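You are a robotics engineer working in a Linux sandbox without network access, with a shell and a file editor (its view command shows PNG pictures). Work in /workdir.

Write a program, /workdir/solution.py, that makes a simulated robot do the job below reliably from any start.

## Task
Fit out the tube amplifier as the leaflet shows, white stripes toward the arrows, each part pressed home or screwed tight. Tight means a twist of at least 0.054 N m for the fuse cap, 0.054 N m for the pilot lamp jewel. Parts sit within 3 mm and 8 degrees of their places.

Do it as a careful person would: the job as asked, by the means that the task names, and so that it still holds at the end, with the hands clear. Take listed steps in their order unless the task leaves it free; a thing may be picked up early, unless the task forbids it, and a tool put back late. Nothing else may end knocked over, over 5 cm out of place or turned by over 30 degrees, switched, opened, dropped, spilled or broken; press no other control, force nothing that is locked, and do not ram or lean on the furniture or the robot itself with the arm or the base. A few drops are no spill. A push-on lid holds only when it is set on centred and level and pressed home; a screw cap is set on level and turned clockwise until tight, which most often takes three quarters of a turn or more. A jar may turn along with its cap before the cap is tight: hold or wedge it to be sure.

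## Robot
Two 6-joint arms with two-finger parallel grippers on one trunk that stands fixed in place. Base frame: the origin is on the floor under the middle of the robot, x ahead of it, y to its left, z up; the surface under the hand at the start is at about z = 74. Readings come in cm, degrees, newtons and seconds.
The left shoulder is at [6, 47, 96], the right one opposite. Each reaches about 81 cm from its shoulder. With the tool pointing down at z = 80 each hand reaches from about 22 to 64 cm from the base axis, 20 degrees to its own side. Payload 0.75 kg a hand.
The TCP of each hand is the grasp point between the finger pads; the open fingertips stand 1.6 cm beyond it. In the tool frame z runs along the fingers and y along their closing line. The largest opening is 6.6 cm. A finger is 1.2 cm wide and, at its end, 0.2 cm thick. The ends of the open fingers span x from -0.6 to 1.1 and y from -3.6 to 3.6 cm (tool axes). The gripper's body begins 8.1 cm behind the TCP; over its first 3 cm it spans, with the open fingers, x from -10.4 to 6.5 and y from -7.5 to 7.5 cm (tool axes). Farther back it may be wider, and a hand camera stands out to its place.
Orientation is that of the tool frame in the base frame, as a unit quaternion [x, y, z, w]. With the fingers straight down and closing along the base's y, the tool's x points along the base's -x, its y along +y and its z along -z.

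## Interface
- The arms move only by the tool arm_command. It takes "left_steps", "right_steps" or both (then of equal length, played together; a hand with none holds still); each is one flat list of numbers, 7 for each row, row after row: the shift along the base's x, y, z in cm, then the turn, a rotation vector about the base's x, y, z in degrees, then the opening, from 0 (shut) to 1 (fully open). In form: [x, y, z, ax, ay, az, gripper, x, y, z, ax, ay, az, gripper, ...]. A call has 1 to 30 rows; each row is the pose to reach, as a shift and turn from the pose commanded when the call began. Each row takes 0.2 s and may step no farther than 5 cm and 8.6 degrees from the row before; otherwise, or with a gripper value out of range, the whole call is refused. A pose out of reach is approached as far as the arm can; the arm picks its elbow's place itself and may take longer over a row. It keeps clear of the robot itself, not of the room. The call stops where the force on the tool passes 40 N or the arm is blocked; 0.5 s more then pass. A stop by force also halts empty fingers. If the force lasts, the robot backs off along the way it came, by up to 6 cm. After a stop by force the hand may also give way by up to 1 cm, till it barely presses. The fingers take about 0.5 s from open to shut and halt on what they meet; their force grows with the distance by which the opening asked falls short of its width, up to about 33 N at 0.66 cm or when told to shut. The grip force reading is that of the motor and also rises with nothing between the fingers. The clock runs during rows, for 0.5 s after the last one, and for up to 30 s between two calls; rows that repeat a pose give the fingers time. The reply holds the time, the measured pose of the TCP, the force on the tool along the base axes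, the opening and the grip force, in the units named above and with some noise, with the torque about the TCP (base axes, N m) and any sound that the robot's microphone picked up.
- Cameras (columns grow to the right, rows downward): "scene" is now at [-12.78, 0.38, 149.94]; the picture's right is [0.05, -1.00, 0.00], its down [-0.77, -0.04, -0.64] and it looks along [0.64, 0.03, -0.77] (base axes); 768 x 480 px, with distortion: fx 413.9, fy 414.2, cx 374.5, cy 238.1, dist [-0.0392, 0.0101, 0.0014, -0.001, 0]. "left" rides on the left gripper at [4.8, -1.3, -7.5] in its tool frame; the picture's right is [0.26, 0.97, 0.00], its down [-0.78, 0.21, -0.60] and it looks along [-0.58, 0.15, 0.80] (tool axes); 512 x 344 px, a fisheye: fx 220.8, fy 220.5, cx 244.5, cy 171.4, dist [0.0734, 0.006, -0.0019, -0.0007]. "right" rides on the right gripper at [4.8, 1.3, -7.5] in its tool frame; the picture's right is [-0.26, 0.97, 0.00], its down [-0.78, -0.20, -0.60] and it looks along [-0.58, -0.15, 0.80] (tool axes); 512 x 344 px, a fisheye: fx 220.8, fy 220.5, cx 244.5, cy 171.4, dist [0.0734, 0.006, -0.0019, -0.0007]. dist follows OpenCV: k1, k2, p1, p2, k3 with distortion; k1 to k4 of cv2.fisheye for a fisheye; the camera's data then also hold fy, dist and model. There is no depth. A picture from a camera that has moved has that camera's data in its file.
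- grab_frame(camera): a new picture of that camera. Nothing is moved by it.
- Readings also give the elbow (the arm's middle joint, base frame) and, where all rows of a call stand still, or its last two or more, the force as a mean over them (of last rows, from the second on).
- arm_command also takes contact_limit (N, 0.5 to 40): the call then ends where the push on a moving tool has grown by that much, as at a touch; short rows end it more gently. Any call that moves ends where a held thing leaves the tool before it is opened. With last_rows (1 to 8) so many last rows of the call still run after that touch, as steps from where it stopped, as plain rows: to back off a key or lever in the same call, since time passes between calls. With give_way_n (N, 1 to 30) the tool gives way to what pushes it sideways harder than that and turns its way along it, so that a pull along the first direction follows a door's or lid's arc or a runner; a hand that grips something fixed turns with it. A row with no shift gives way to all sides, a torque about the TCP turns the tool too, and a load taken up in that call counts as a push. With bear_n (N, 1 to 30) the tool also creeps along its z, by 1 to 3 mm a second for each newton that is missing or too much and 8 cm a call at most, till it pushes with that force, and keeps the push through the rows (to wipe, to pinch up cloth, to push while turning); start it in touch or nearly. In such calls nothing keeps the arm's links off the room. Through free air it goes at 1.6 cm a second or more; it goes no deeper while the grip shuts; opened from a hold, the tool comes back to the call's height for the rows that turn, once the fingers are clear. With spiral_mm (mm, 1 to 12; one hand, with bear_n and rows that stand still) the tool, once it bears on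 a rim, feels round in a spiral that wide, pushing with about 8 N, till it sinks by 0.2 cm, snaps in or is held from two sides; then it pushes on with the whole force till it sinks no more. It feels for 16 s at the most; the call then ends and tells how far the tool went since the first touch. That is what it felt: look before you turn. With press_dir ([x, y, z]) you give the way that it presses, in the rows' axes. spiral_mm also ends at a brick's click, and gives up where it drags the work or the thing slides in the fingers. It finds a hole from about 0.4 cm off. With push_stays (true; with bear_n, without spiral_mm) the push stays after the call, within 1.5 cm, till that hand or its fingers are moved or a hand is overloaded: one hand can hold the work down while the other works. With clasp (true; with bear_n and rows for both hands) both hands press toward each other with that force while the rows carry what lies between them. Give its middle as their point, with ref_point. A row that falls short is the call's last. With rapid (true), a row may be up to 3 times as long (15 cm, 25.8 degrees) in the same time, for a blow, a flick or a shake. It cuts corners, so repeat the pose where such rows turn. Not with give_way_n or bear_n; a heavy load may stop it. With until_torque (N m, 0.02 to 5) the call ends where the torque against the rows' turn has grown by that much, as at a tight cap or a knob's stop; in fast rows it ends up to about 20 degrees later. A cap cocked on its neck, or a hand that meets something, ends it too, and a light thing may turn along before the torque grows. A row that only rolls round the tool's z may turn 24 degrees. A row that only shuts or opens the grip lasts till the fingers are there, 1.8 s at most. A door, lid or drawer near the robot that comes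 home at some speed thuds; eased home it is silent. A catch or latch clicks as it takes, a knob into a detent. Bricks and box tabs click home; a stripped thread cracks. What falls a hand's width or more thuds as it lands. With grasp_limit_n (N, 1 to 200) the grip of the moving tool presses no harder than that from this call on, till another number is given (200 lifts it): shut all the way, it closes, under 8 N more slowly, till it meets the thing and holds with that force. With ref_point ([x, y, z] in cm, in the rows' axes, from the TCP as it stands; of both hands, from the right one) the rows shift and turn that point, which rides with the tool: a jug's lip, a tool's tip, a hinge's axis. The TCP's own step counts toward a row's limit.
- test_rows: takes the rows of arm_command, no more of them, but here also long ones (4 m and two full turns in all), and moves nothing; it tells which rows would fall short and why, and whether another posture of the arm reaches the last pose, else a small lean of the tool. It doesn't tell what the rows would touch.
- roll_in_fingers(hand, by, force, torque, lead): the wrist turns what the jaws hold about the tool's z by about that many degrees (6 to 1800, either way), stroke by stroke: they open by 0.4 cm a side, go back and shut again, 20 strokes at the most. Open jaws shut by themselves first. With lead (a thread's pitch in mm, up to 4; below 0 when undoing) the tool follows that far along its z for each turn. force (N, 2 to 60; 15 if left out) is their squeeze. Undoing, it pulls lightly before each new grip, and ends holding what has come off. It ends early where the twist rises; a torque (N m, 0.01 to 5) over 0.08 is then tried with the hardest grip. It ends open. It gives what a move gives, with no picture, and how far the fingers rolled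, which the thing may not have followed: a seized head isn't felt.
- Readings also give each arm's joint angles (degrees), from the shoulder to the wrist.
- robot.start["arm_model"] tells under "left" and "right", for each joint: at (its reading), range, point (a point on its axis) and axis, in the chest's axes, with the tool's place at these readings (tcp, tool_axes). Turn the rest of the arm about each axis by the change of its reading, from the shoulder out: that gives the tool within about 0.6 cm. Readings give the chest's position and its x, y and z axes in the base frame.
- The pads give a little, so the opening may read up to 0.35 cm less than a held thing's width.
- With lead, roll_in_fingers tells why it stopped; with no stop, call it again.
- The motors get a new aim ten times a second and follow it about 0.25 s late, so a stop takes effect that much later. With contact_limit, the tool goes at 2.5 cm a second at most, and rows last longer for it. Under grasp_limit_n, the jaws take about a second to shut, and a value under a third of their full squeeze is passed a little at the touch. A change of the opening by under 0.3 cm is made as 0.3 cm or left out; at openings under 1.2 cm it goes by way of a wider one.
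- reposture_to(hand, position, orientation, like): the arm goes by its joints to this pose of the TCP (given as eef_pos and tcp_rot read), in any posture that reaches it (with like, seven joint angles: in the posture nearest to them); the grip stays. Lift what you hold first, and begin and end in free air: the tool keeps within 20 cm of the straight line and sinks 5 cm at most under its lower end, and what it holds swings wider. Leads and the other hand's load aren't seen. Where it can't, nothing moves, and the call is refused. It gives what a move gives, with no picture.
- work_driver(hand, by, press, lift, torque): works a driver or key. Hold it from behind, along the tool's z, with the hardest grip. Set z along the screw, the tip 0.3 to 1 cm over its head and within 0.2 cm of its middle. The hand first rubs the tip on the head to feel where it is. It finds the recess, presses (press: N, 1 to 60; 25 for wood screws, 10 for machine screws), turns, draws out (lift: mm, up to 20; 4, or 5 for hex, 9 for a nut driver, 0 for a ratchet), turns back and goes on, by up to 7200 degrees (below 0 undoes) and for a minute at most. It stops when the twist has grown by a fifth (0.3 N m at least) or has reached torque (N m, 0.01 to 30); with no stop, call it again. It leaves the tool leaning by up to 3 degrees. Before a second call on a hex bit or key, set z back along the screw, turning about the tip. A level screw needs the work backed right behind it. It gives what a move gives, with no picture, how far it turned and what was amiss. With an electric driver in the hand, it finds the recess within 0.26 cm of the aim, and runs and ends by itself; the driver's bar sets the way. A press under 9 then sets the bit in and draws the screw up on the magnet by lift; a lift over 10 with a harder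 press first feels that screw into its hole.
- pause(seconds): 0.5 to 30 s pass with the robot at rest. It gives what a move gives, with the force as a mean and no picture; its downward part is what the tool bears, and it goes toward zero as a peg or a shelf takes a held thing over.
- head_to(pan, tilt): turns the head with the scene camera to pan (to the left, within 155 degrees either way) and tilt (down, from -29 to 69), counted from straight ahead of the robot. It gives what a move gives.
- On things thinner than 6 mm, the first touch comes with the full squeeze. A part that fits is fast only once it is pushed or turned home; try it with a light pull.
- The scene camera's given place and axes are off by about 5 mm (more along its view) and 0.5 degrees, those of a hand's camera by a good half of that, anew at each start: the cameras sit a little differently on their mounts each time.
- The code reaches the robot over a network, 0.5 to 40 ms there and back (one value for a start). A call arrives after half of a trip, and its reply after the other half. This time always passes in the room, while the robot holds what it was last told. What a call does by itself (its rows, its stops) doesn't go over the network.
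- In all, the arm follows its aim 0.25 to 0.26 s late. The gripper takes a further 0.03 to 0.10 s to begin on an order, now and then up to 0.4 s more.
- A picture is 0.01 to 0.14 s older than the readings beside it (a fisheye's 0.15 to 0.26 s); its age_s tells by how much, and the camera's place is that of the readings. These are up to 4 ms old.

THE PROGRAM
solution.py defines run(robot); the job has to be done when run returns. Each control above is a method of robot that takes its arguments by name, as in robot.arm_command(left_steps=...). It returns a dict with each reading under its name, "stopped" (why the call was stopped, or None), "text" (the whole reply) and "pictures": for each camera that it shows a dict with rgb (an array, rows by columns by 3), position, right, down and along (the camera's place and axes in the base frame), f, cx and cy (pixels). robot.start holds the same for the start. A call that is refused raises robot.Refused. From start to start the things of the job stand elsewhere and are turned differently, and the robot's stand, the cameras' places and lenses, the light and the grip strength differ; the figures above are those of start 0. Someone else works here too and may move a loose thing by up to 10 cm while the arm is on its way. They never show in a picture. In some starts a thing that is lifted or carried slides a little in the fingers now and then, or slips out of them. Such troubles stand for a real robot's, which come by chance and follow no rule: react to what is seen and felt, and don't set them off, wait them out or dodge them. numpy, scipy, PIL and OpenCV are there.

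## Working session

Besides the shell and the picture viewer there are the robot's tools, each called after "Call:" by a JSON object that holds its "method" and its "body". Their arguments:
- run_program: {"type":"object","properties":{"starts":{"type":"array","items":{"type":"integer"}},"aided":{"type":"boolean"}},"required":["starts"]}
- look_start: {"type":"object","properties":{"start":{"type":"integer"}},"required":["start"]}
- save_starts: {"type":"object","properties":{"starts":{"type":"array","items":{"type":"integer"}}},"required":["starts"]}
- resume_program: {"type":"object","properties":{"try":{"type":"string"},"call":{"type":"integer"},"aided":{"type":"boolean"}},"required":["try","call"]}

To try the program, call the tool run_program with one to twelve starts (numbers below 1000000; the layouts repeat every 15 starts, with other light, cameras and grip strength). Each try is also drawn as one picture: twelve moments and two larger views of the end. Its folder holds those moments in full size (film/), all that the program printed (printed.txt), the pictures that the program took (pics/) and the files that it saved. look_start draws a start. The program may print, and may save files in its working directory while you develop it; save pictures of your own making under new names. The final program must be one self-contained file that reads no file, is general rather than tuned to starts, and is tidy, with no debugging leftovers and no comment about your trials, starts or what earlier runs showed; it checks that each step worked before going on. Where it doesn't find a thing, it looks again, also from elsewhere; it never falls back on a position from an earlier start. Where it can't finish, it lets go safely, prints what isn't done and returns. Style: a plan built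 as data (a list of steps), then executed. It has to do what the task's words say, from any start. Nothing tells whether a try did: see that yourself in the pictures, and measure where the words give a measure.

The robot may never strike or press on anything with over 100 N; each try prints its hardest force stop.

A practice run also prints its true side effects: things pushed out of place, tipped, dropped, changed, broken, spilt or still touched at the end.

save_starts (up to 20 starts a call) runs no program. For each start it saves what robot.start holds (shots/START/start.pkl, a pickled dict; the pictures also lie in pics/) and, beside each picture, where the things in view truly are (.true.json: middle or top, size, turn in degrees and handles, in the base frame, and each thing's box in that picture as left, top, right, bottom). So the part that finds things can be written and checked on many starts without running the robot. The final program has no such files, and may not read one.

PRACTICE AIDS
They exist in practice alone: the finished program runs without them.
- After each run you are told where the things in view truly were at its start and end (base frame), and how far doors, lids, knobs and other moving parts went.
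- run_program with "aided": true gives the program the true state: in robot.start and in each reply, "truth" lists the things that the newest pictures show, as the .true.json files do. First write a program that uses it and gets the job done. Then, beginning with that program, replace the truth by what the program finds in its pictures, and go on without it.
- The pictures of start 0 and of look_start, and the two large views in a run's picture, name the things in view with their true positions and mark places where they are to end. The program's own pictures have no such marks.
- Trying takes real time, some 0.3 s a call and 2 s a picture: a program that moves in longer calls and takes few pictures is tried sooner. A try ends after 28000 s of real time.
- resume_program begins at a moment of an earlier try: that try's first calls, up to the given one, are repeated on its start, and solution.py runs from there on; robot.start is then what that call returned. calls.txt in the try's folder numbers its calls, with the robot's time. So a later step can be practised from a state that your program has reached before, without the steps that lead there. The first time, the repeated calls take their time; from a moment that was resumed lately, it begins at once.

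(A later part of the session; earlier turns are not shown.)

```bash
cd /workdir; cat src/70_fitter.py src/80_plan.py
```

```text
# ---------------------------------------------------------------- doing the job

PARKED = (22.0, 51.0, 105.0)
HEAD_VIEWS = [(0, 48), (18, 52), (-18, 52), (0, 38)]  # pan and tilt in degrees
CALIBRATION_VIEWS = [  # the left tool's place in the chassis frame, its heading and lean in degrees
    ((-10, -6, 15), -20, 10), ((-8, -7, 12), -55, 5), ((-4, -9, 11), -45, 35), ((-13, -6, 12), 10, 30),
    ((-16, -4, 12), -30, -10), ((-15, -6, 11), -75, 20), ((-8, -9, 9), -10, 10), ((-12, -8, 15), -35, 40)]
SEARCH_VIEWS = [((28, 34, 99), 0), ((30, 12, 99), 0), ((46, 36, 101), 0), ((48, 30, 101), -50)]  # place, heading
STRIPE_HEADINGS = rad(np.arange(-150, 151, 15))
SURE_STRIPE = 9.0  # log-odds
HOPS = 2 * [(0, 0), (0, 0), (-1, 0), (0, 0), (1, 0), (0, 1), (0, -1)]  # where a part is aimed, try after try
FIRM, SLID = (0.08, 0.08, 0.8), (0.45, 6.0)  # how far a part may have slid (cm) and tilted (degrees) in the fingers
COAXING_FORCE, PRESS_FORCE = 15.0, 35.0
TIGHT = 0.06  # N m: by so much the twist has to grow
SCREW_TURNS = (3.0, 7.0)  # the least and the most that the hand turns,
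SCREW_SQUEEZE = (12.0, 22.0)  # and how hard it grips by then; the fingers slip at about 0.01 N m for each newton
FEELING_STEP = rad(21)  # the twist is read this often, as it rises and falls with the facets of a cap


@dataclass
class Load:
    """A part in a hand: its pose in the tool frame as first known and as last seen, and where it came from."""
    part: Part
    grip: Grip
    taken: np.ndarray
    held: np.ndarray
    origin: np.ndarray

    @property
    def foot(self):
        return self.held[:3, 3]


def attempt(robot, action, *arguments):
    """Carry out an action; False, with the reason printed, if it doesn't work out."""
    try:
        action(*arguments)
    except (Trouble, robot.Refused) as trouble:
        print(f"{action.__name__}: {trouble}")
        return False
    return True


def checked(moved, arm):
    if not moved:
        raise Trouble(f"the {arm.side} arm was stopped: {arm.reply['stopped']}")


def upright(frame):
    return pose(frame[:3, 3], rot_z(yaw_of(frame)))


class Fitter:
    """The robot at the bench."""

    def __init__(self, robot):
        self.robot, self.bench = robot, Bench()
        self.arms = [Arm(robot, side) for side in SHOULDERS]
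        self.head_error = np.eye(4)  # how the scene camera sits otherwise than it is said to
        self.loads = {}
        self.attempts = []  # the moves made so far for the seat in hand

    # ------------------------------------------------------------ getting about

    def other(self, arm):
        return self.arms[arm is self.arms[0]]

    def travel(self, arm, goal, opening=None):
        """Bring the tool, with what it holds, to a pose from above."""
        load = self.loads.get(arm)
        points = hand_points(max(arm.opening, opening or 0))
        if load:
            points = np.vstack([points, apply(load.held, hull_points(load.part.kind))])
        room = self.bench.room(load and load.part, self.other(arm))
        checked(arm.follow(find_way(arm, room, goal, points), 2, opening), arm)

    def lift(self, arm, height):
        checked(arm.line_to(raised(arm.tool, height), pace=0.7), arm)

    def park(self, arm):
        goal = tool_pose(np.multiply(PARKED, [1, arm.sign, 1]), 0)
        if norm(arm.tool[:3, 3] - goal[:3, 3]) > 5:
            self.travel(arm, goal)
        if arm.was_stopped:
            arm.swing_to(arm.joints)

    def clear_for(self, arm):
        self.park(self.other(arm))
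        if arm.was_stopped and arm not in self.loads:
            self.park(arm)

    # ------------------------------------------------------------ looking round

    def scene(self, pan, tilt):
        self.robot.head_to(pan=pan, tilt=tilt)
        picture = Picture(self.robot.grab_frame(camera="scene")["pictures"]["scene"])
        picture.pose = picture.pose @ self.head_error
        return picture

    def set_up(self):
        """Find the chassis, and calibrate the arms and the scene camera on it."""
        bench, views = self.bench, []
        for arm in self.arms:
            arm.swing_to(arm.joints_for(tool_pose(np.multiply(PARKED, [1, arm.sign, 1]), 0)))
        for view in HEAD_VIEWS:
            scene = self.scene(*view)
            scene_fix = find_chassis(scene)
            if scene_fix is not None:
                break
        else:
            raise Trouble("the chassis is not to be seen")
        bench.chassis = level_chassis(scene, scene_fix)
        for arm in self.arms:
            home, count = arm.tool, 0
            arm.line_to(tool_pose([42, 24 * arm.sign, 99], 0, rad(15)))
            for place, heading, lean in CALIBRATION_VIEWS:
                tool = tool_pose(apply(bench.chassis, np.multiply(place, [arm.sign, 1, 1])),
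                                 arm.sign * rad(heading), rad(lean))
                while arm.joints_for(tool) is None:
                    tool[:2, 3] += 0.02 * (SHOULDERS[arm.side] - tool[:3, 3])[:2]
                checked(arm.line_to(tool), arm)
                picture = arm.look()
                fix = fix_on_chassis(picture, inverse(bench.chassis) @ picture.pose, 1.0, rad(3), 2.0 if count else 3.5)
                if fix is not None:
                    views.append((arm, picture.joints, fix))
                    bench.chassis, count = calibrate(views, bench.chassis), count + 1
            arm.line_to(raised(arm.tool, 4), home)
            if count < 5:
                raise Trouble(f"the {arm.side} hand's camera can't make out the chassis")
        self.head_error = inverse(scene.pose) @ bench.chassis @ scene_fix.camera

    def survey(self):
        """Look for the parts that are not fitted yet: with the head, and if need be with the hands."""
        bench = self.bench
        for arm in self.arms:
            self.park(arm)
        bench.parts = [part for part in bench.parts if part.fitted or part.kind not in LOOSE_PARTS]
        for view in HEAD_VIEWS:
            picture = self.scene(*view)
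            fix = fix_on_chassis(picture, inverse(bench.chassis) @ picture.pose, 0.3, rad(0.4), others=bench.parts)
            if fix is not None:
                picture.pose = bench.chassis @ fix.camera
            if bench.search(picture):
                return
        for arm, (place, heading) in itertools.product(self.arms, SEARCH_VIEWS):
            self.clear_for(arm)
            self.travel(arm, tool_pose(np.multiply(place, [1, arm.sign, 1]), arm.sign * rad(heading), rad(-10)))
            if bench.search(arm.look()):
                return

    def inspect(self, arm, part):
        """Look at a part from ever new sides till its stripe is found; its neighbours' are noted on the way."""
        room, (radius, low, high) = self.bench.room(), part.kind.stripe
        views = {heading: vantage(arm, room, part.place + rot_z(heading) @ [-radius - 0.1, 0, (low + high) / 2],
                                  heading, (12, 14, 16, 18, 21), (42, 52, 32, 62))
                 for heading in STRIPE_HEADINGS if part.certainty < SURE_STRIPE and heading not in part.viewed}
        views = {heading: tool for heading, tool in views.items() if tool is not None}
        while views and part.certainty < SURE_STRIPE:
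            part.viewed.append(max(views, key=part.worth_of_view))
            self.travel(arm, views.pop(part.viewed[-1]), FULL_OPENING)
            picture = arm.look()
            for other in self.bench.waiting(part.kind):
                if self.bench.locate(other, [picture], 0.3):
                    other.frame = other.frame @ other.sight_stripe(other.frame, picture, self.bench.others(other))

    # ------------------------------------------------------------ taking and holding a part

    def take(self, arm, part, grip):
        """Grip a standing part."""
        bench = self.bench
        self.travel(arm, raised(grip.tool(part.place), grip.clear), grip.opening)
        pictures = [arm.look()]
        if not bench.locate(part, pictures, 0.5):
            bench.doubt(part)
            raise Trouble(f"the {part.kind.name} is not where it was")
        tool = grip.tool(part.place)
        arm.settle(raised(tool, grip.clear - 0.5), grip.pad, across=0.25, height=0.6, tries=3)
        checked(arm.line_to(raised(tool, 1.0), pace=0.8), arm)
        pictures.append(arm.look())
        if not (bench.locate(part, pictures[1:], 0.15, 0.28) and bench.locate(part, pictures, 0.1, 0.28)):
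            raise Trouble(f"the {part.kind.name} is not between the fingers")
        tool = grip.tool(part.place)
        arm.settle(raised(tool, 0.8), grip.pad, across=0.15, height=0.45, tries=3)
        arm.lower(tool, grip.pad, step=0.45)
        arm.settle(tool, grip.pad, across=0.12, height=0.2, tries=3)
        held = self.close_on(arm, part.frame, grip)
        self.loads[arm] = Load(part, grip, held, held, upright(arm.tool @ held))

    @staticmethod
    def close_on(arm, frame, grip):
        """Shut the fingers on a part that has this pose; tells its pose in the tool frame, as they centre it."""
        arm.shut()
        if not -0.5 < arm.opening - grip.width < 0.3:
            raise Trouble(f"the fingers did not close on the {grip.kind.name}")
        held = inverse(arm.tool) @ frame
        held[1, 3] = 0.0
        held[:3, :3] = rot_vec(np.cross(held[:3, 2], held[:3, 2] * [1, 0, 1])) @ held[:3, :3]
        return held

    def fit_load(self, arm, pictures):
        """The held part's pose and how well it fits the pictures, and whether it has slid in the fingers."""
        load, across = self.loads[arm], arm.tool[:3, 1]
        kind, guess = load.part.kind, arm.tool @ load.taken
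        axis = guess[:3, 2]
        onward, pivot = np.cross(across, axis), -load.grip.height * axis
        views = [picture.carried_to(arm.tool) for picture in pictures]
        if kind is FUSE:
            for view in views:
                view.hands = []  # the rough outline of the fingers would cover its upper cap

        def fit(ahead, along, tilt):
            freedom = ([np.r_[shift, 0, 0, 0] for shift in (0.1 * across, ahead * onward, along * axis)]
                       + [np.r_[np.cross(turn, pivot), turn] for turn in (rad(tilt) * across, rad(0.7) * onward)])
            return fit_part(kind, guess, views, freedom, self.bench.others(load.part))[:2]

        firm, slid = fit(*FIRM), fit(min(0.25, kind.radius / 3), *SLID)
        return (*slid, True) if slid[1] > firm[1] + 0.06 else (*firm, False)

    def view_load(self, arm, for_stripe=False):
        """See how the part lies in the hand. Tells where the chassis is seen."""
        load, pictures = self.loads[arm], [arm.look()]
        frame, score, slid = self.fit_load(arm, pictures)
        while (slid or score < 0.3) and len(pictures) < 3:  # only what stays the same against a new background counts
            self.lift(arm, 0.6)
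            pictures.append(arm.look())
            frame, score, slid = self.fit_load(arm, pictures)
        if score < 0.22:
            raise Trouble(f"the {load.part.kind.name} is not to be seen in the hand")
        load.held = inverse(arm.tool) @ frame
        if for_stripe and load.part.kind.stripe:
            turn = load.part.sight_stripe(frame, pictures[-1], self.bench.others(load.part))
            load.taken, load.held, load.origin = load.taken @ turn, load.held @ turn, load.origin @ turn
        return self.bench.chassis_in(pictures[-1])

    def let_go(self, arm):
        """Open the fingers and rise clear of the part, which stays as it stands."""
        load = self.loads.pop(arm)
        load.part.frame = upright(arm.tool @ load.held)
        arm.open_to(load.grip.opening)
        self.lift(arm, load.grip.clear)

    def enter(self, arm, hole, depth, push=0.0):
        """Lower the held part into a hole of this depth, helped by a push (N); on meeting the rim, aim anew.

        hole gives the part's pose in it from where the chassis is seen. Tells that pose.
        """
        load, chassis = self.loads[arm], self.bench.chassis
        kind = load.part.kind

        def aim():
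            tool = hole(chassis) @ inverse(load.held)
            if arm.joints_for(tool) is None or self.bench.room(load.part).clearance(tool, load.grip.width) < -0.3:
                raise Trouble(f"the {kind.name} can't be set in with this grip")
            return tool

        for _ in range(3):
            self.clear_for(arm)
            self.travel(arm, raised(aim(), depth + 2.5))
            chassis = self.view_load(arm, for_stripe=True)
            if norm(difference(aim(), arm.tool)[3:]) < rad(12):
                break
        pushes = 0
        for hop in HOPS:
            checked(arm.line_to(raised(aim(), depth + 1.6), pace=0.5), arm)
            arm.settle(raised(aim(), depth + 1.3), load.foot, across=0.2, tries=2)
            chassis = self.view_load(arm)
            tool = pose(0.13 * rot_z(load.grip.heading) @ [*hop, 0]) @ aim()
            if norm(difference(tool, arm.tool)[3:]) > rad(2):
                checked(arm.line_to(raised(tool, depth + 1.6), pace=0.5), arm)
            arm.settle(raised(tool, depth + 0.9), load.foot, tries=8)
            height = arm.lower(tool, load.foot, depth, max(0.35, depth / 10))
            if push and 0.52 * depth < height < depth + 0.1 and norm(arm.aside_of(tool, load.foot)) < 0.25:
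                arm.press(load.foot, push)
                height, pushes = arm.height_over(tool, load.foot), pushes + 1
            if height < 0.52 * depth and norm(arm.aside_of(tool, load.foot)) < 0.6:
                return hole(chassis)
            arm.relax()
            self.lift(arm, depth + 1.0 - height)
            if pushes > 3:
                break
        raise Trouble(f"the {kind.name} does not find its seat")

    def put_back(self, arm):
        """Stand the held part where it came from: in its hole in the rack, or on the table."""
        load = self.loads[arm]
        depth = 0.0 if load.part.rack is None else RACK_Z - load.part.kind.stand
        self.clear_for(arm)
        if norm(apply(arm.tool, load.foot) - load.origin[:3, 3]) < 0.5 * depth:
            arm.lower(load.origin @ inverse(load.held), load.foot, depth)
        elif not (depth and attempt(self.robot, self.enter, arm, lambda _: load.origin, depth)):
            tool = load.origin @ inverse(load.taken if depth else load.held)
            self.travel(arm, raised(tool, depth + 2))
            arm.lower(raised(tool, -0.2), load.foot)
        arm.relax()
        self.let_go(arm)
        load.part.frame[2, 3] = load.part.kind.stand

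    def turn_in_place(self, arm, angle):
        """Turn the held part where it stands, and let go of it."""
        load = self.loads[arm]
        axis, start = pose(load.origin[:3, 3]), arm.tool
        turns = [axis @ pose(turn=rot_z(turn)) @ inverse(axis) for turn in np.linspace(0, angle, 30)]
        checked(arm.line_to(*[turn @ start for turn in turns], pace=1.4, push=2), arm)
        load.origin = turns[-1] @ load.origin
        self.put_back(arm)
        load.part.doubt_stripe()

    # ------------------------------------------------------------ fastening a part

    def press_home(self, arm, seat):
        """Press the held part till it snaps in. If it doesn't, let it right itself and grip it afresh."""
        load = self.loads[arm]
        kind, grip = load.part.kind, load.grip
        for attempt in range(3):
            if arm.heard_snap:
                return
            if attempt:
                offs = [(arm.tool @ held)[:3, 3] - seat[:3, 3] for held in (load.held, load.taken)]
                if not (norm(offs[0][:2]) < 0.3 and all(-0.2 < off[2] < 0.4 for off in offs)):
                    break
                frame = raised(upright(seat), 0.1)
                arm.open_to(grip.opening)
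                arm.line_to(frame @ inverse(load.taken), pace=0.5)
                arm.settle(frame @ inverse(load.taken), grip.pad, across=0.1, height=0.3)
                load.held = self.close_on(arm, frame, grip)
            arm.press(load.foot, PRESS_FORCE)
        if not arm.heard_snap:
            load.part.doubt_stripe()
            raise Trouble(f"the {kind.name} does not snap in")

    def screw_down(self, arm, seat):
        """Turn the held part clockwise, stroke by stroke, till the fingers slip on it; False if no twist builds up."""
        load = self.loads[arm]
        load.grip.heading = yaw_of(arm.tool) + np.pi
        grip, foot, room = load.grip, seat[:3, 3] - 0.5 * load.part.kind.short * UP, self.bench.room(load.part)
        first, last = (stroke_end(arm, room, grip, foot, way) for way in (1, -1))
        start, turns, felt = 0.0, 0.0, np.zeros((0, 2))
        for stroke in range(150):
            arm.shut(np.interp(turns, SCREW_TURNS, SCREW_SQUEEZE))
            on_part, reached = abs(arm.opening - grip.width) < 0.3, start
            stops = np.linspace(start, last, int((start - last) / FEELING_STEP) + 2 + stroke % 2)[1:]
            for reached in stops if on_part else []:
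                before = arm.tool
                arm.line_to(grip.tool(foot, reached), push=3)
                turns += wrap(yaw_of(before) - yaw_of(arm.tool)) / (2 * np.pi)
                felt = np.vstack([felt, (turns, arm.twist)])
            arm.relax()
            if turns > SCREW_TURNS[0]:
                free, late = felt[felt[:, 0] < 1.2, 1], felt[felt[:, 0] > turns - 0.7, 1]
                if late.mean() - free.mean() > TIGHT:
                    return True
            if turns > SCREW_TURNS[1]:
                break
            arm.open_to(grip.opening)
            arm.line_to(*[grip.tool(foot, turn) for turn in np.arange(first, reached - 0.01, -rad(6))[::-1]])
            arm.settle(grip.tool(foot, first), grip.pad, across=0.1, height=0.12, tries=4)
            start = first
        return False

    def is_seated(self, arm, part):
        """Whether a hand that has just let go of a part sees it in its seat."""
        picture = arm.look()
        seat = self.bench.chassis_in(picture) @ inverse(self.bench.chassis) @ part.frame
        freedom = np.diag([0.04, 0.04, 0.2, rad(1), rad(1), 0])[:5]
        floor = PLATE_Z + part.kind.rim if part.kind is FUSE else 0.0
        return fit_part(part.kind, seat, [picture], freedom, self.bench.others(part), floor)[1] > 0.3

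    def check(self, arm, part):
        """See that a part sits in its seat; if the first look leaves doubt, look again from elsewhere."""
        if self.is_seated(arm, part):
            return
        for heading in rad([-45, 0, -90, 45]) * arm.sign:
            tool = vantage(arm, self.bench.room(), part.place + part.kind.height * UP, heading, (12, 15), (62, 52, 72))
            if tool is not None:
                self.clear_for(arm)
                self.travel(arm, tool)
                if self.is_seated(arm, part):
                    return
        self.bench.parts.remove(part)
        raise Trouble(f"the {part.kind.name} is not to be seen in its seat")

    # ------------------------------------------------------------ one part from start to end

    def choose(self, kind, seat):
        """The arm and the move by which a part of this kind gets to its seat most easily."""
        bench, best = self.bench, (None, Move(np.inf, None, None, 0))
        parts = bench.waiting(kind)
        if not parts:
            raise Trouble(f"no {kind.name} is to be seen")
        for arm in sorted(self.arms, key=lambda arm: norm(SHOULDERS[arm.side] - parts[0].place)):
            if best[1].cost < np.inf:
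                break
            self.clear_for(arm)
            for part in parts if kind.stripe else []:
                self.inspect(arm, part)
            at_seat = grip_costs(arm, bench.room(), kind, raised(seat, kind.short)[:3, 3])
            if kind.fastening == "screw":
                at_seat = with_strokes(at_seat)
            for part in parts:
                at_part = grip_costs(arm, bench.room(part), kind, part.place) + self.misgivings(part)
                best = min(best, (arm, plan_move(part, at_part, at_seat, seat)), key=lambda entry: entry[1].cost)
        if best[0] is None:
            raise Trouble(f"no {kind.name} can be brought to its place")
        return best

    def misgivings(self, part):
        """Costs by lean and heading for a part with a doubtful stripe, and for grips like those that failed."""
        costs = 0.5 * max(0, SURE_STRIPE - part.certainty) if part.kind.stripe else 0.0
        for place, grip in self.attempts:
            if norm(place - part.place) < 2:
                unlike = ((LEANS[:, None] - grip.lean) / rad(12)) ** 2 + (wrap(HEADINGS - grip.heading) / rad(20)) ** 2
                costs = costs + 1 + 3 * np.exp(-unlike)
        return costs

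    def fetch(self, kind, seat):
        """Take a part for a seat, turning it first if need be. Tells the arm, and the yaw that it gets there."""
        for _ in range(4):
            arm, move = self.choose(kind, seat)
            self.attempts.append((move.part.place, move.grip))
            self.take(arm, move.part, move.grip)
            if not move.in_place:
                self.lift(arm, 3.0)
                return arm, yaw_of(seat) if kind.stripe else yaw_of(move.part.frame) + move.turn
            self.turn_in_place(arm, move.turn)
            self.attempts.pop()
        raise Trouble(f"the {kind.name} can't be turned to suit")

    def fit(self, kind, spot):
        """Fit a part of a kind at a spot of the chassis."""
        chassis = self.bench.chassis
        arm, yaw = self.fetch(kind, chassis @ pose([*spot[:2], kind.home]))
        load, seat = self.loads[arm], pose([*spot[:2], kind.home], rot_z(yaw - yaw_of(chassis)))
        arm.sounds.clear()
        try:
            seen = self.enter(arm, lambda chassis: chassis @ raised(seat, kind.short),
                              kind.rim - kind.home - kind.short, COAXING_FORCE * (kind.fastening == "snap"))
        except Trouble:
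            load.part.doubt_stripe()
            raise
        if kind.fastening == "snap":
            self.press_home(arm, seen)
        slack = kind.fastening == "screw" and not self.screw_down(arm, seen)
        self.let_go(arm)
        load.part.frame, load.part.fitted = chassis @ seat, True
        self.check(arm, load.part)
        if slack:
            raise Trouble(f"the {kind.name} does not get tight")
        self.attempts.clear()

    def free_hands(self):
        """Put back what the hands hold, and open them."""
        for arm in self.arms:
            if arm.grip == 0:
                arm.relax()
            if arm in self.loads and arm.opening > 0.5 * self.loads[arm].grip.width:
                self.lift(arm, 2)
                self.put_back(arm)
            elif arm.grip == 0:
                self.loads.pop(arm, None)
                arm.open_to(arm.opening + 1.2)

    def recover(self):
        self.free_hands()
        self.survey()


# ---------------------------------------------------------------- the plan
# The leaflet's steps in their order; within a step, the far seats come first.

PLAN = [
    [(POWER, OCTALS[3]), (POWER, OCTALS[2]), (POWER, OCTALS[1]), (POWER, OCTALS[0])],
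    [(RECTIFIER, OCTALS[4]), (CAPACITOR, OCTALS[5]), (CAPACITOR, OCTALS[6])],
    [(FUSE, FUSE_HOLDER), (PREAMP, NOVALS[2]), (PREAMP, NOVALS[1]), (PREAMP, NOVALS[0])],
    [(FUSE_CAP, FUSE_HOLDER), (SHIELD, NOVALS[2]), (SHIELD, NOVALS[1]), (SHIELD, NOVALS[0])],
    [(JEWEL, LAMP), (KNOB, SHAFTS[0]), (KNOB, SHAFTS[1]), (KNOB, SHAFTS[2])],
]
TRIES = 5


def execute(fitter, plan):
    """Work through the plan, up to the first step that can't be finished; tells the fittings that are left."""
    robot, left = fitter.robot, [fitting for step in plan for fitting in step]
    for step in plan:
        for fitting in step:
            for _ in range(TRIES):
                if attempt(robot, fitter.fit, *fitting):
                    left.remove(fitting)
                    break
                if not any(attempt(robot, fitter.recover) for _ in range(2)):
                    return left
        if any(fitting in left for fitting in step):
            break
    return left


def run(robot):
    fitter = Fitter(robot)
    ready = attempt(robot, fitter.set_up) and attempt(robot, fitter.survey)
    left = execute(fitter, PLAN) if ready else [fitting for step in PLAN for fitting in step]
    if ready:
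        attempt(robot, fitter.free_hands)
        for arm in fitter.arms:
            attempt(robot, fitter.park, arm)
    for kind, spot in left:
        print(f"Not done: the {kind.name} at {spot[0]:.1f}, {spot[1]:.1f} cm from the middle of the chassis.")
    if not left:
        print("All parts are fitted.")
```

```bash
cd /workdir; cat src/30_arm.py src/40_room.py
```

```text
# ---------------------------------------------------------------- the arms

SHOULDERS = {"left": np.array([6.0, 47.0, 96.0]), "right": np.array([6.0, -47.0, 96.0])}
UPPER_ARM, FOREARM, HAND = np.array([6.0, 0.0, 30.0]), 30.0, 20.0
FULL_OPENING = 6.6
JOINT_LOW = rad([-170, -100, 22, -170, -100, -170])
JOINT_HIGH = rad([170, 68, 170, 170, 120, 170])
JITTER_ONWARD = rad([0.04, 0.08, 0.15, 0.14, 0.14, 0.2])
JITTER_BACK = rad([0.06, 0.25, 0.27, 0.18, 0.18, 0.25])
STIFFNESS = np.array([180.0, 265.0, 330.0, 50.0, 95.0, 20.0])
ERROR_SPREAD = np.r_[rad([1.5, 1, 1, 3, 3, 4]), [0.15] * 3, rad([0.3, 0.3]), [0.45] * 3, rad([0.3] * 3)]
VIEW_NOISE = np.r_[[0.04] * 3, rad([0.08, 0.12, 0.08])]


def forward(joints):
    """The tool's pose from the shoulder, for waist, shoulder, elbow, roll, pitch and tool roll."""
    upper = rot_z(joints[0]) @ rot_y(joints[1])
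    fore = upper @ rot_y(joints[2])
    turn = fore @ rot_z(joints[3]) @ rot_y(joints[4]) @ rot_z(joints[5])
    return pose(upper @ UPPER_ARM + FOREARM * fore[:, 2] + HAND * turn[:, 2], turn)


def backward(tool):
    """The joints for a tool pose from the shoulder, elbow up and wrist bent down; None out of reach."""
    wrist = tool[:3, 3] - HAND * tool[:3, 2]
    span, upper = norm(wrist), norm(UPPER_ARM)
    if not 8 < span < upper + FOREARM:
        return None
    crook = np.arctan2(UPPER_ARM[0], UPPER_ARM[2])
    bend = np.arccos((span ** 2 - upper ** 2 - FOREARM ** 2) / (2 * upper * FOREARM))
    waist = np.arctan2(wrist[1], wrist[0])
    shoulder = (np.arccos(wrist[2] / span) - crook
                - np.arctan2(FOREARM * np.sin(bend), upper + FOREARM * np.cos(bend)))
    rest = (rot_z(waist) @ rot_y(shoulder + bend + crook)).T @ tool[:3, :3]
    return np.array([waist, shoulder, bend + crook, np.arctan2(rest[1, 2], rest[0, 2]),
                     np.arccos(np.clip(rest[2, 2], -1, 1)), np.arctan2(rest[2, 1], -rest[2, 0])])


def lead(joints, way):
    """How far the aims have to lead joints that move this way (+1, -1, or 0 to rest): sag and friction."""
    upper = rot_y(joints[1])
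    fore = upper @ rot_y(joints[2])
    on_elbow = 0.65 * fore[0, 2] + 0.25 * (fore @ rot_z(joints[3]) @ rot_y(joints[4]))[0, 2]
    on_shoulder = on_elbow + (upper @ UPPER_ARM)[0] / FOREARM
    sag = np.array([0, 0.03 + 1.07 * on_shoulder, 0.73 * on_elbow - 0.13, 0, 0.07, 0])
    friction = np.array([0.13, 0.38 + 0.59 * on_shoulder, 0.25 + 0.25 * on_elbow, 0.13, 0.19, 0.15])
    return rad(way * friction - sag)


class Arm:
    """One arm. Its poses are true ones: the readings corrected by what the calibration found.

    errors holds the joints' offsets, the shoulder's shift and tilt, and the camera's shift and turn.
    aim holds the joints that are commanded (only roughly after a stop), way the direction in which each went last.
    """

    def __init__(self, robot, side):
        self.robot, self.side = robot, side
        self.sign = 1 if side == "left" else -1
        self.errors = np.zeros(len(ERROR_SPREAD))
        self.sounds, self.was_stopped = [], False
        self.take(robot.start)
        self.aim, self.way, self.grip = self.joints.copy(), np.zeros(6), FULL_OPENING
        self.mount = inverse(self.read_pose) @ Picture(robot.start["pictures"][side]).pose

    def take(self, reply):
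        """Keep this arm's readings from a reply."""
        self.reply = reply
        self.read_pose = pose(reply[self.side + "_eef_pos"],
                              Rotation.from_quat(reply[self.side + "_tcp_rot"]).as_matrix())
        self.joints = backward(pose(-SHOULDERS[self.side]) @ self.read_pose)
        if self.joints is None:
            self.joints = rad(np.delete(reply[self.side + "_joint angles"], 2))
            self.joints[[0, 3, 5]] *= -self.sign
        self.opening = reply[self.side + "_opening"]
        self.twist = -self.read_pose[:3, 2] @ reply[self.side + "_moment"]
        self.sounds += re.findall(r"heard: (.*)", reply["text"])

    def shoulder(self, errors):
        return pose(SHOULDERS[self.side] + errors[6:9], rot_vec([*errors[9:11], 0]))

    def tool_at(self, joints, errors=None):
        errors = self.errors if errors is None else errors
        return self.shoulder(errors) @ forward(joints + errors[:6])

    def camera_in_tool(self, errors=None):
        return nudged(self.mount, (self.errors if errors is None else errors)[11:])

    @property
    def tool(self):
        return self.tool_at(self.joints)

    @property
    def elbow(self):
        waist, shoulder = (self.joints + self.errors[:6])[:2]
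        return apply(self.shoulder(self.errors), rot_z(waist) @ rot_y(shoulder) @ UPPER_ARM)

    def joints_for(self, tool):
        """The joint readings at which the tool has this pose; None where it can't."""
        joints = backward(inverse(self.shoulder(self.errors)) @ tool)
        if joints is None:
            return None
        joints -= self.errors[:6]
        return joints if np.all((joints > JOINT_LOW) & (joints < JOINT_HIGH)) else None

    def effect(self, point):
        """How a point that rides with the tool shifts and turns with each joint."""
        here = self.tool @ pose(point)
        return np.array([difference(self.tool_at(self.joints + 1e-4 * axis) @ pose(point), here) / 1e-4
                         for axis in np.eye(6)]).T

    def strain(self, point):
        """How far the aims have to lead the joints for a point of the tool to bear down with one newton."""
        return -0.01 * self.effect(point)[2] / STIFFNESS

    def look(self):
        """A new picture of the hand's camera, posed by the arm's model."""
        picture = Picture(self.robot.grab_frame(camera=self.side)["pictures"][self.side])
        picture.joints, picture.tool, picture.opening = self.joints, self.tool, self.opening
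        picture.pose = picture.tool @ self.camera_in_tool()
        picture.hands = [(picture.tool, picture.opening)]
        return picture

    def swing_to(self, joints):
        """Go by the joints through free air. This also pins down which pose is commanded."""
        self.aim, self.way, self.was_stopped = joints + lead(joints, 0), np.zeros(6), False
        tool, like = forward(self.aim), np.degrees(self.aim)
        like[[0, 3, 5]] *= -self.sign
        self.take(self.robot.reposture_to(
            hand=self.side, position=(tool[:3, 3] + SHOULDERS[self.side]).tolist(),
            orientation=Rotation.from_matrix(tool[:3, :3]).as_quat().tolist(), like=np.insert(like, 2, 0).tolist()))

    def send(self, aims, rest=0, grip=None, pace=4.5, **options):
        """Drive through a list of joint aims, then rest for so many rows; False if that is cut short."""
        if grip is not None:
            self.grip = grip
        rows = []
        for start, aim in zip([self.aim, *aims], aims):
            for count in itertools.count(1):
                between = np.linspace(start, aim, count + 1)
                steps = np.array([difference(forward(b), forward(a)) for a, b in zip(between, between[1:])])
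                if norm(steps[:, :3], axis=1).max() < pace and norm(steps[:, 3:], axis=1).max() < rad(8):
                    break
            rows += list(between[1:])
        rows += rows[-1:] * rest
        for first in range(0, len(rows), 30):
            origin, numbers = forward(self.aim), []
            for self.aim in rows[first:first + 30]:
                step = difference(forward(self.aim), origin)
                numbers += [*step[:3], *np.degrees(step[3:]), np.clip(self.grip / FULL_OPENING, 0, 1)]
            self.take(self.robot.arm_command(**{self.side + "_steps": [float(v) for v in numbers]}, **options))
            if self.reply["stopped"]:
                self.aim, self.way, self.was_stopped = self.joints + lead(self.joints, 0), np.zeros(6), True
                return False
        return True

    def open_to(self, opening):
        self.send([self.aim], 3, opening)

    def shut(self, squeeze=200):
        self.send([self.aim], 3, 0, grasp_limit_n=squeeze)

    def relax(self):
        """Command the pose that the arm is in, so that it neither pushes nor creeps."""
        self.way = np.zeros(6)
        return self.send([self.joints + lead(self.joints, 0)], 1, pace=1.5)

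    def line_to(self, *tools, pace=3.0, rest=2, push=0.0):
        """Move the tool in straight lines through these poses, by about pace cm a row, as far as it can reach."""
        path, last = [], self.tool
        for tool in tools:
            step = difference(tool, last)
            count = int(max(norm(step[:3]) / pace, norm(step[3:]) / rad(min(6.5, 6 * pace)))) + 1
            path += [self.joints_for(nudged(last, step * (i + 1) / count)) for i in range(count)]
            last = tool
        return self.follow([joints for joints in path if joints is not None], rest, gently=pace < 1.5, push=push)

    def follow(self, path, rest=2, grip=None, gently=False, push=0.0):
        """Drive the joints along a path, bearing down with push newtons; gently, their slack is taken up first."""
        aims, strain = [], push * self.strain([0, 0, 0])
        for before, joints in zip([self.joints, *path], path):
            if np.any(joints != before):
                self.way = np.clip((joints - before) / rad(0.03), -1, 1)
            if gently and not aims:
                aims += [before + lead(before, 0.8 * self.way) + strain] * 2
            aims.append(joints + lead(joints, self.way) + strain)
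        return self.send(aims, rest, grip)

    def step_toward(self, tool, point, across, height):
        """One step that puts a point of the tool in place while as few joints as can be have to break loose."""
        weights = 1 / np.r_[across, across, height, rad([1.2] * 3)]
        wanted = difference(tool @ pose(point), self.tool @ pose(point)) * weights
        effect = self.effect(point) * weights[:, None]
        best = (np.inf, None)
        for chosen in itertools.product((False, True), repeat=6):
            chosen, change = np.array(chosen), np.zeros(6)
            if chosen.any():
                part = effect[:, chosen]
                change[chosen] = np.linalg.solve(part.T @ part + np.eye(chosen.sum()) / rad(3) ** 2, part.T @ wanted)
                jitter = norm(effect, axis=0) * np.where(change * self.way > 0, JITTER_ONWARD, JITTER_BACK)
                cost = np.sum((effect @ change - wanted) ** 2) + 0.7 * np.sum(jitter[chosen] ** 2)
                best = min(best, (cost, change), key=lambda entry: entry[0])
        change = best[1]
        onward, way = change * self.way >= 0, np.where(change == 0, self.way, np.sign(change))
        onward &= (change == 0) | (abs(self.way) == 1)
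        self.way = way
        return self.send([np.where(onward, self.aim, self.joints + lead(self.joints, way)) + change], 2)

    def settle(self, tool, point, across=0.07, height=0.35, tries=6):
        """Creep up on a tool pose till a point that rides with the tool is within the tolerances."""
        for attempt in range(tries):
            off = apply(self.tool, point) - apply(tool, point)
            if (norm(off[:2]) < across * (1 + 0.15 * attempt) and abs(off[2]) < height
                    and norm(difference(self.tool, tool)[3:]) < rad(1.8)):
                break
            self.step_toward(tool, point, across, height)

    def height_over(self, tool, point):
        return apply(self.tool, point)[2] - apply(tool, point)[2]

    def aside_of(self, tool, point):
        return (apply(self.tool, point) - apply(tool, point)) * [1, 1, 0]

    def lower(self, tool, point, rim=0.0, step=0.35):
        """Lower a point along the plumb line to its place, or till it is stopped; tells how high it is left.

        It is steered closely down to a rim at that height over its place; below, what it meets may guide it.
        """
        stalls, height = 0, self.height_over(tool, point)
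        while height > 0.1 and stalls < 2:
            drop, aside = min(step, height), self.aside_of(tool, point)
            aside *= min(1.0, 0.2 / (norm(aside) + 1e-9)) if height < rim - 0.1 else 0.0
            if not self.step_toward(pose(aside) @ raised(tool, height - drop), point, 0.06, 0.1):
                return self.height_over(tool, point)
            before, height = height, self.height_over(tool, point)
            on_rim = rim > 0 and abs(height - rim) < 0.25 and norm(self.aside_of(tool, point)) > 0.14
            stalls = stalls + 1 + on_rim if before - height < 0.3 * drop else 0
        return height

    @property
    def heard_snap(self):
        return any(word in sound for sound in self.sounds for word in ("snap", "click"))

    def press(self, point, force, step=5.0):
        """Push a point of the tool straight down, ever harder up to force (N) or till something snaps in."""
        upright = self.tool
        weights = 1 / np.r_[[0.05] * 3, rad([0.5] * 3)]
        effect = self.effect(point)
        follow = np.linalg.solve((effect.T * weights ** 2) @ effect + np.eye(6) / rad(4) ** 2, effect.T * weights ** 2)
        strain = self.strain(point)
        trim = lead(self.joints, np.sign(np.round(-follow[:, 2], 3)))
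        for newtons in np.arange(step, force + 0.1, step):
            if self.heard_snap:
                break
            sunk = raised(upright, self.height_over(upright, point))
            change = follow @ difference(sunk @ pose(point), self.tool @ pose(point))
            trim += 0.6 * change * [1, 0, 0, 1, 1, 0]
            if not self.send([self.joints + change + trim + newtons * strain], 2, pace=0.6):
                break
        self.relax()


def calibrate(views, chassis):
    """Fit the arms' errors and the chassis pose to views of the chassis: (arm, joints, fix) each."""
    arms = list(dict.fromkeys(view[0] for view in views))
    size = len(ERROR_SPREAD)
    weights = [np.linalg.cholesky(np.linalg.inv(np.linalg.inv(fix.information) + np.diag(VIEW_NOISE ** 2))).T
               for _, _, fix in views]

    def unpack(values):
        errors = {arm: values[3 + i * size:3 + (i + 1) * size] * ERROR_SPREAD for i, arm in enumerate(arms)}
        return errors, nudged(chassis, [values[0], values[1], 0, 0, 0, rad(1.5) * values[2]])

    def misfit(values):
        errors, frame = unpack(values)
        mounts = {arm: arm.camera_in_tool(errors[arm]) for arm in arms}
        return np.concatenate([values] + [
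            weight @ difference(inverse(frame) @ arm.tool_at(joints, errors[arm]) @ mounts[arm], fix.camera)
            for weight, (arm, joints, fix) in zip(weights, views)])

    start = np.concatenate([np.zeros(3)] + [arm.errors / ERROR_SPREAD for arm in arms])
    errors, frame = unpack(least_squares(misfit, start, loss="soft_l1", f_scale=2.5, ftol=1e-4).x)
    for arm in arms:
        arm.errors = errors[arm]
    return frame


# ---------------------------------------------------------------- what the hands must keep clear of

def box_points(low, high, step):
    """Points on the faces of a box."""
    grid = np.stack(np.meshgrid(*[np.linspace(a, b, int((b - a) / step) + 2) for a, b in zip(low, high)]), -1)
    grid = grid.reshape(-1, 3)
    return grid[np.any(np.isclose(grid, low) | np.isclose(grid, high), axis=1)]


def finger_surface():
    """Points on the finger on the +y side, with the fingers shut."""
    table, points = np.array(FINGER_SECTIONS)[::-1], []
    for z in (1.6, 1.1, 0.5, -0.2, -1, -1.9, -2.8, -3.8, -4.8, -5.7, -6.6):
        x0, x1, y0, y1 = (np.interp(z, table[:, 0], column) for column in table[:, 1:].T)
        points += [(x, y, z) for x in np.linspace(x0, x1, int((x1 - x0) / 0.9) + 2) for y in (y0, y1)]
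    return np.array(points)


FINGER = finger_surface()
HAND_BODY = np.vstack([box_points((-2.3, -7.7, -10), (2.3, 7.7, -7.4), 1.5),
                       box_points((2.3, -2.8, -10.5), (6.6, 2.8, -6.8), 1.5),
                       box_points((-12, -2.6, -14), (-5.5, 2.6, -9.0), 1.8),
                       box_points((-4, -4.5, -23), (4, 4.5, -10), 2.7)])


LEEWAY = np.r_[[0.25] * 2 * len(FINGER), [0.6] * len(HAND_BODY)]


def hand_points(opening):
    finger = FINGER + [0, opening / 2, 0]
    return np.vstack([finger, finger * [1, -1, 1], HAND_BODY])


def arm_points(arm):
    """Points on an arm's forearm and on its hand behind the fingers, and on where these get by a short rise or dip."""
    forearm = np.linspace(arm.elbow, apply(arm.tool, [0, 0, -HAND]), 11)[:, None] + box_points([-2] * 3, [2] * 3, 5)
    points = np.vstack([apply(arm.tool, HAND_BODY), *forearm])
    return np.vstack([points + rise * UP for rise in (-4, 0, 3, 6)])


def hull_points(kind):
    return np.vstack([circle(kind.radius_at(z) if z else kind.hull[0][0], z) for z in np.linspace(0, kind.height, 7)])


def outside(across, above):
    return np.where((across > 0) & (above > 0), np.hypot(across, above), np.maximum(across, above))


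FLOOR_SLACK = 0.6


class Room:
    """The obstacles: upright posts (x, y, radius, top), blocks (frame, half sizes, top) and perhaps an arm.

    bounds holds the corners of the ground that the job's things take up; other things may stand beyond.
    """

    def __init__(self, posts, blocks, bounds, arm=None):
        self.posts, self.blocks, self.bounds = np.array(posts, float).reshape(-1, 4), blocks, bounds
        self.arm = None if arm is None else cKDTree(arm_points(arm))

    def gaps(self, points):
        """How far each point is from the nearest obstacle."""
        gaps = points[:, 2] - TABLE_Z + FLOOR_SLACK
        low, high = points.min(axis=0) - 5, points.max(axis=0) + 5
        posts = self.posts[np.all((self.posts[:, :2] > low[:2]) & (self.posts[:, :2] < high[:2]), axis=1)
                           & (self.posts[:, 3] > low[2])]
        if len(posts):
            across = np.hypot(points[:, :1] - posts[:, 0], points[:, 1:2] - posts[:, 1]) - posts[:, 2]
            gaps = np.minimum(gaps, outside(across, points[:, 2:] - posts[:, 3]).min(axis=1))
        for frame, half, top in self.blocks:
            if top > low[2]:
                local = abs((points[:, :2] - frame[:2, 3]) @ frame[:2, :2]) - half
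                gaps = np.minimum(gaps, outside(outside(*local.T), points[:, 2] - top))
        if self.arm is not None:
            gaps = np.minimum(gaps, self.arm.query(points, distance_upper_bound=6)[0] - 1.2)
        return gaps

    def clearance(self, tool, opening):
        """How much room a hand has to spare."""
        return np.min(self.gaps(apply(tool, hand_points(opening))) - LEEWAY)

    def trespass(self, points):
        """How deep points reach into where a leaflet may lean (behind) or other work may lie (beside)."""
        (_, right), (back, left), height = *self.bounds, points[:, 2] - TABLE_Z
        behind = points[:, 0] - back - 2.5 - 0.25 * height
        beside = np.minimum(np.maximum(right - points[:, 1], points[:, 1] - left) - 4, 13 - height)
        return max(0.0, behind.max(), beside.max())
```

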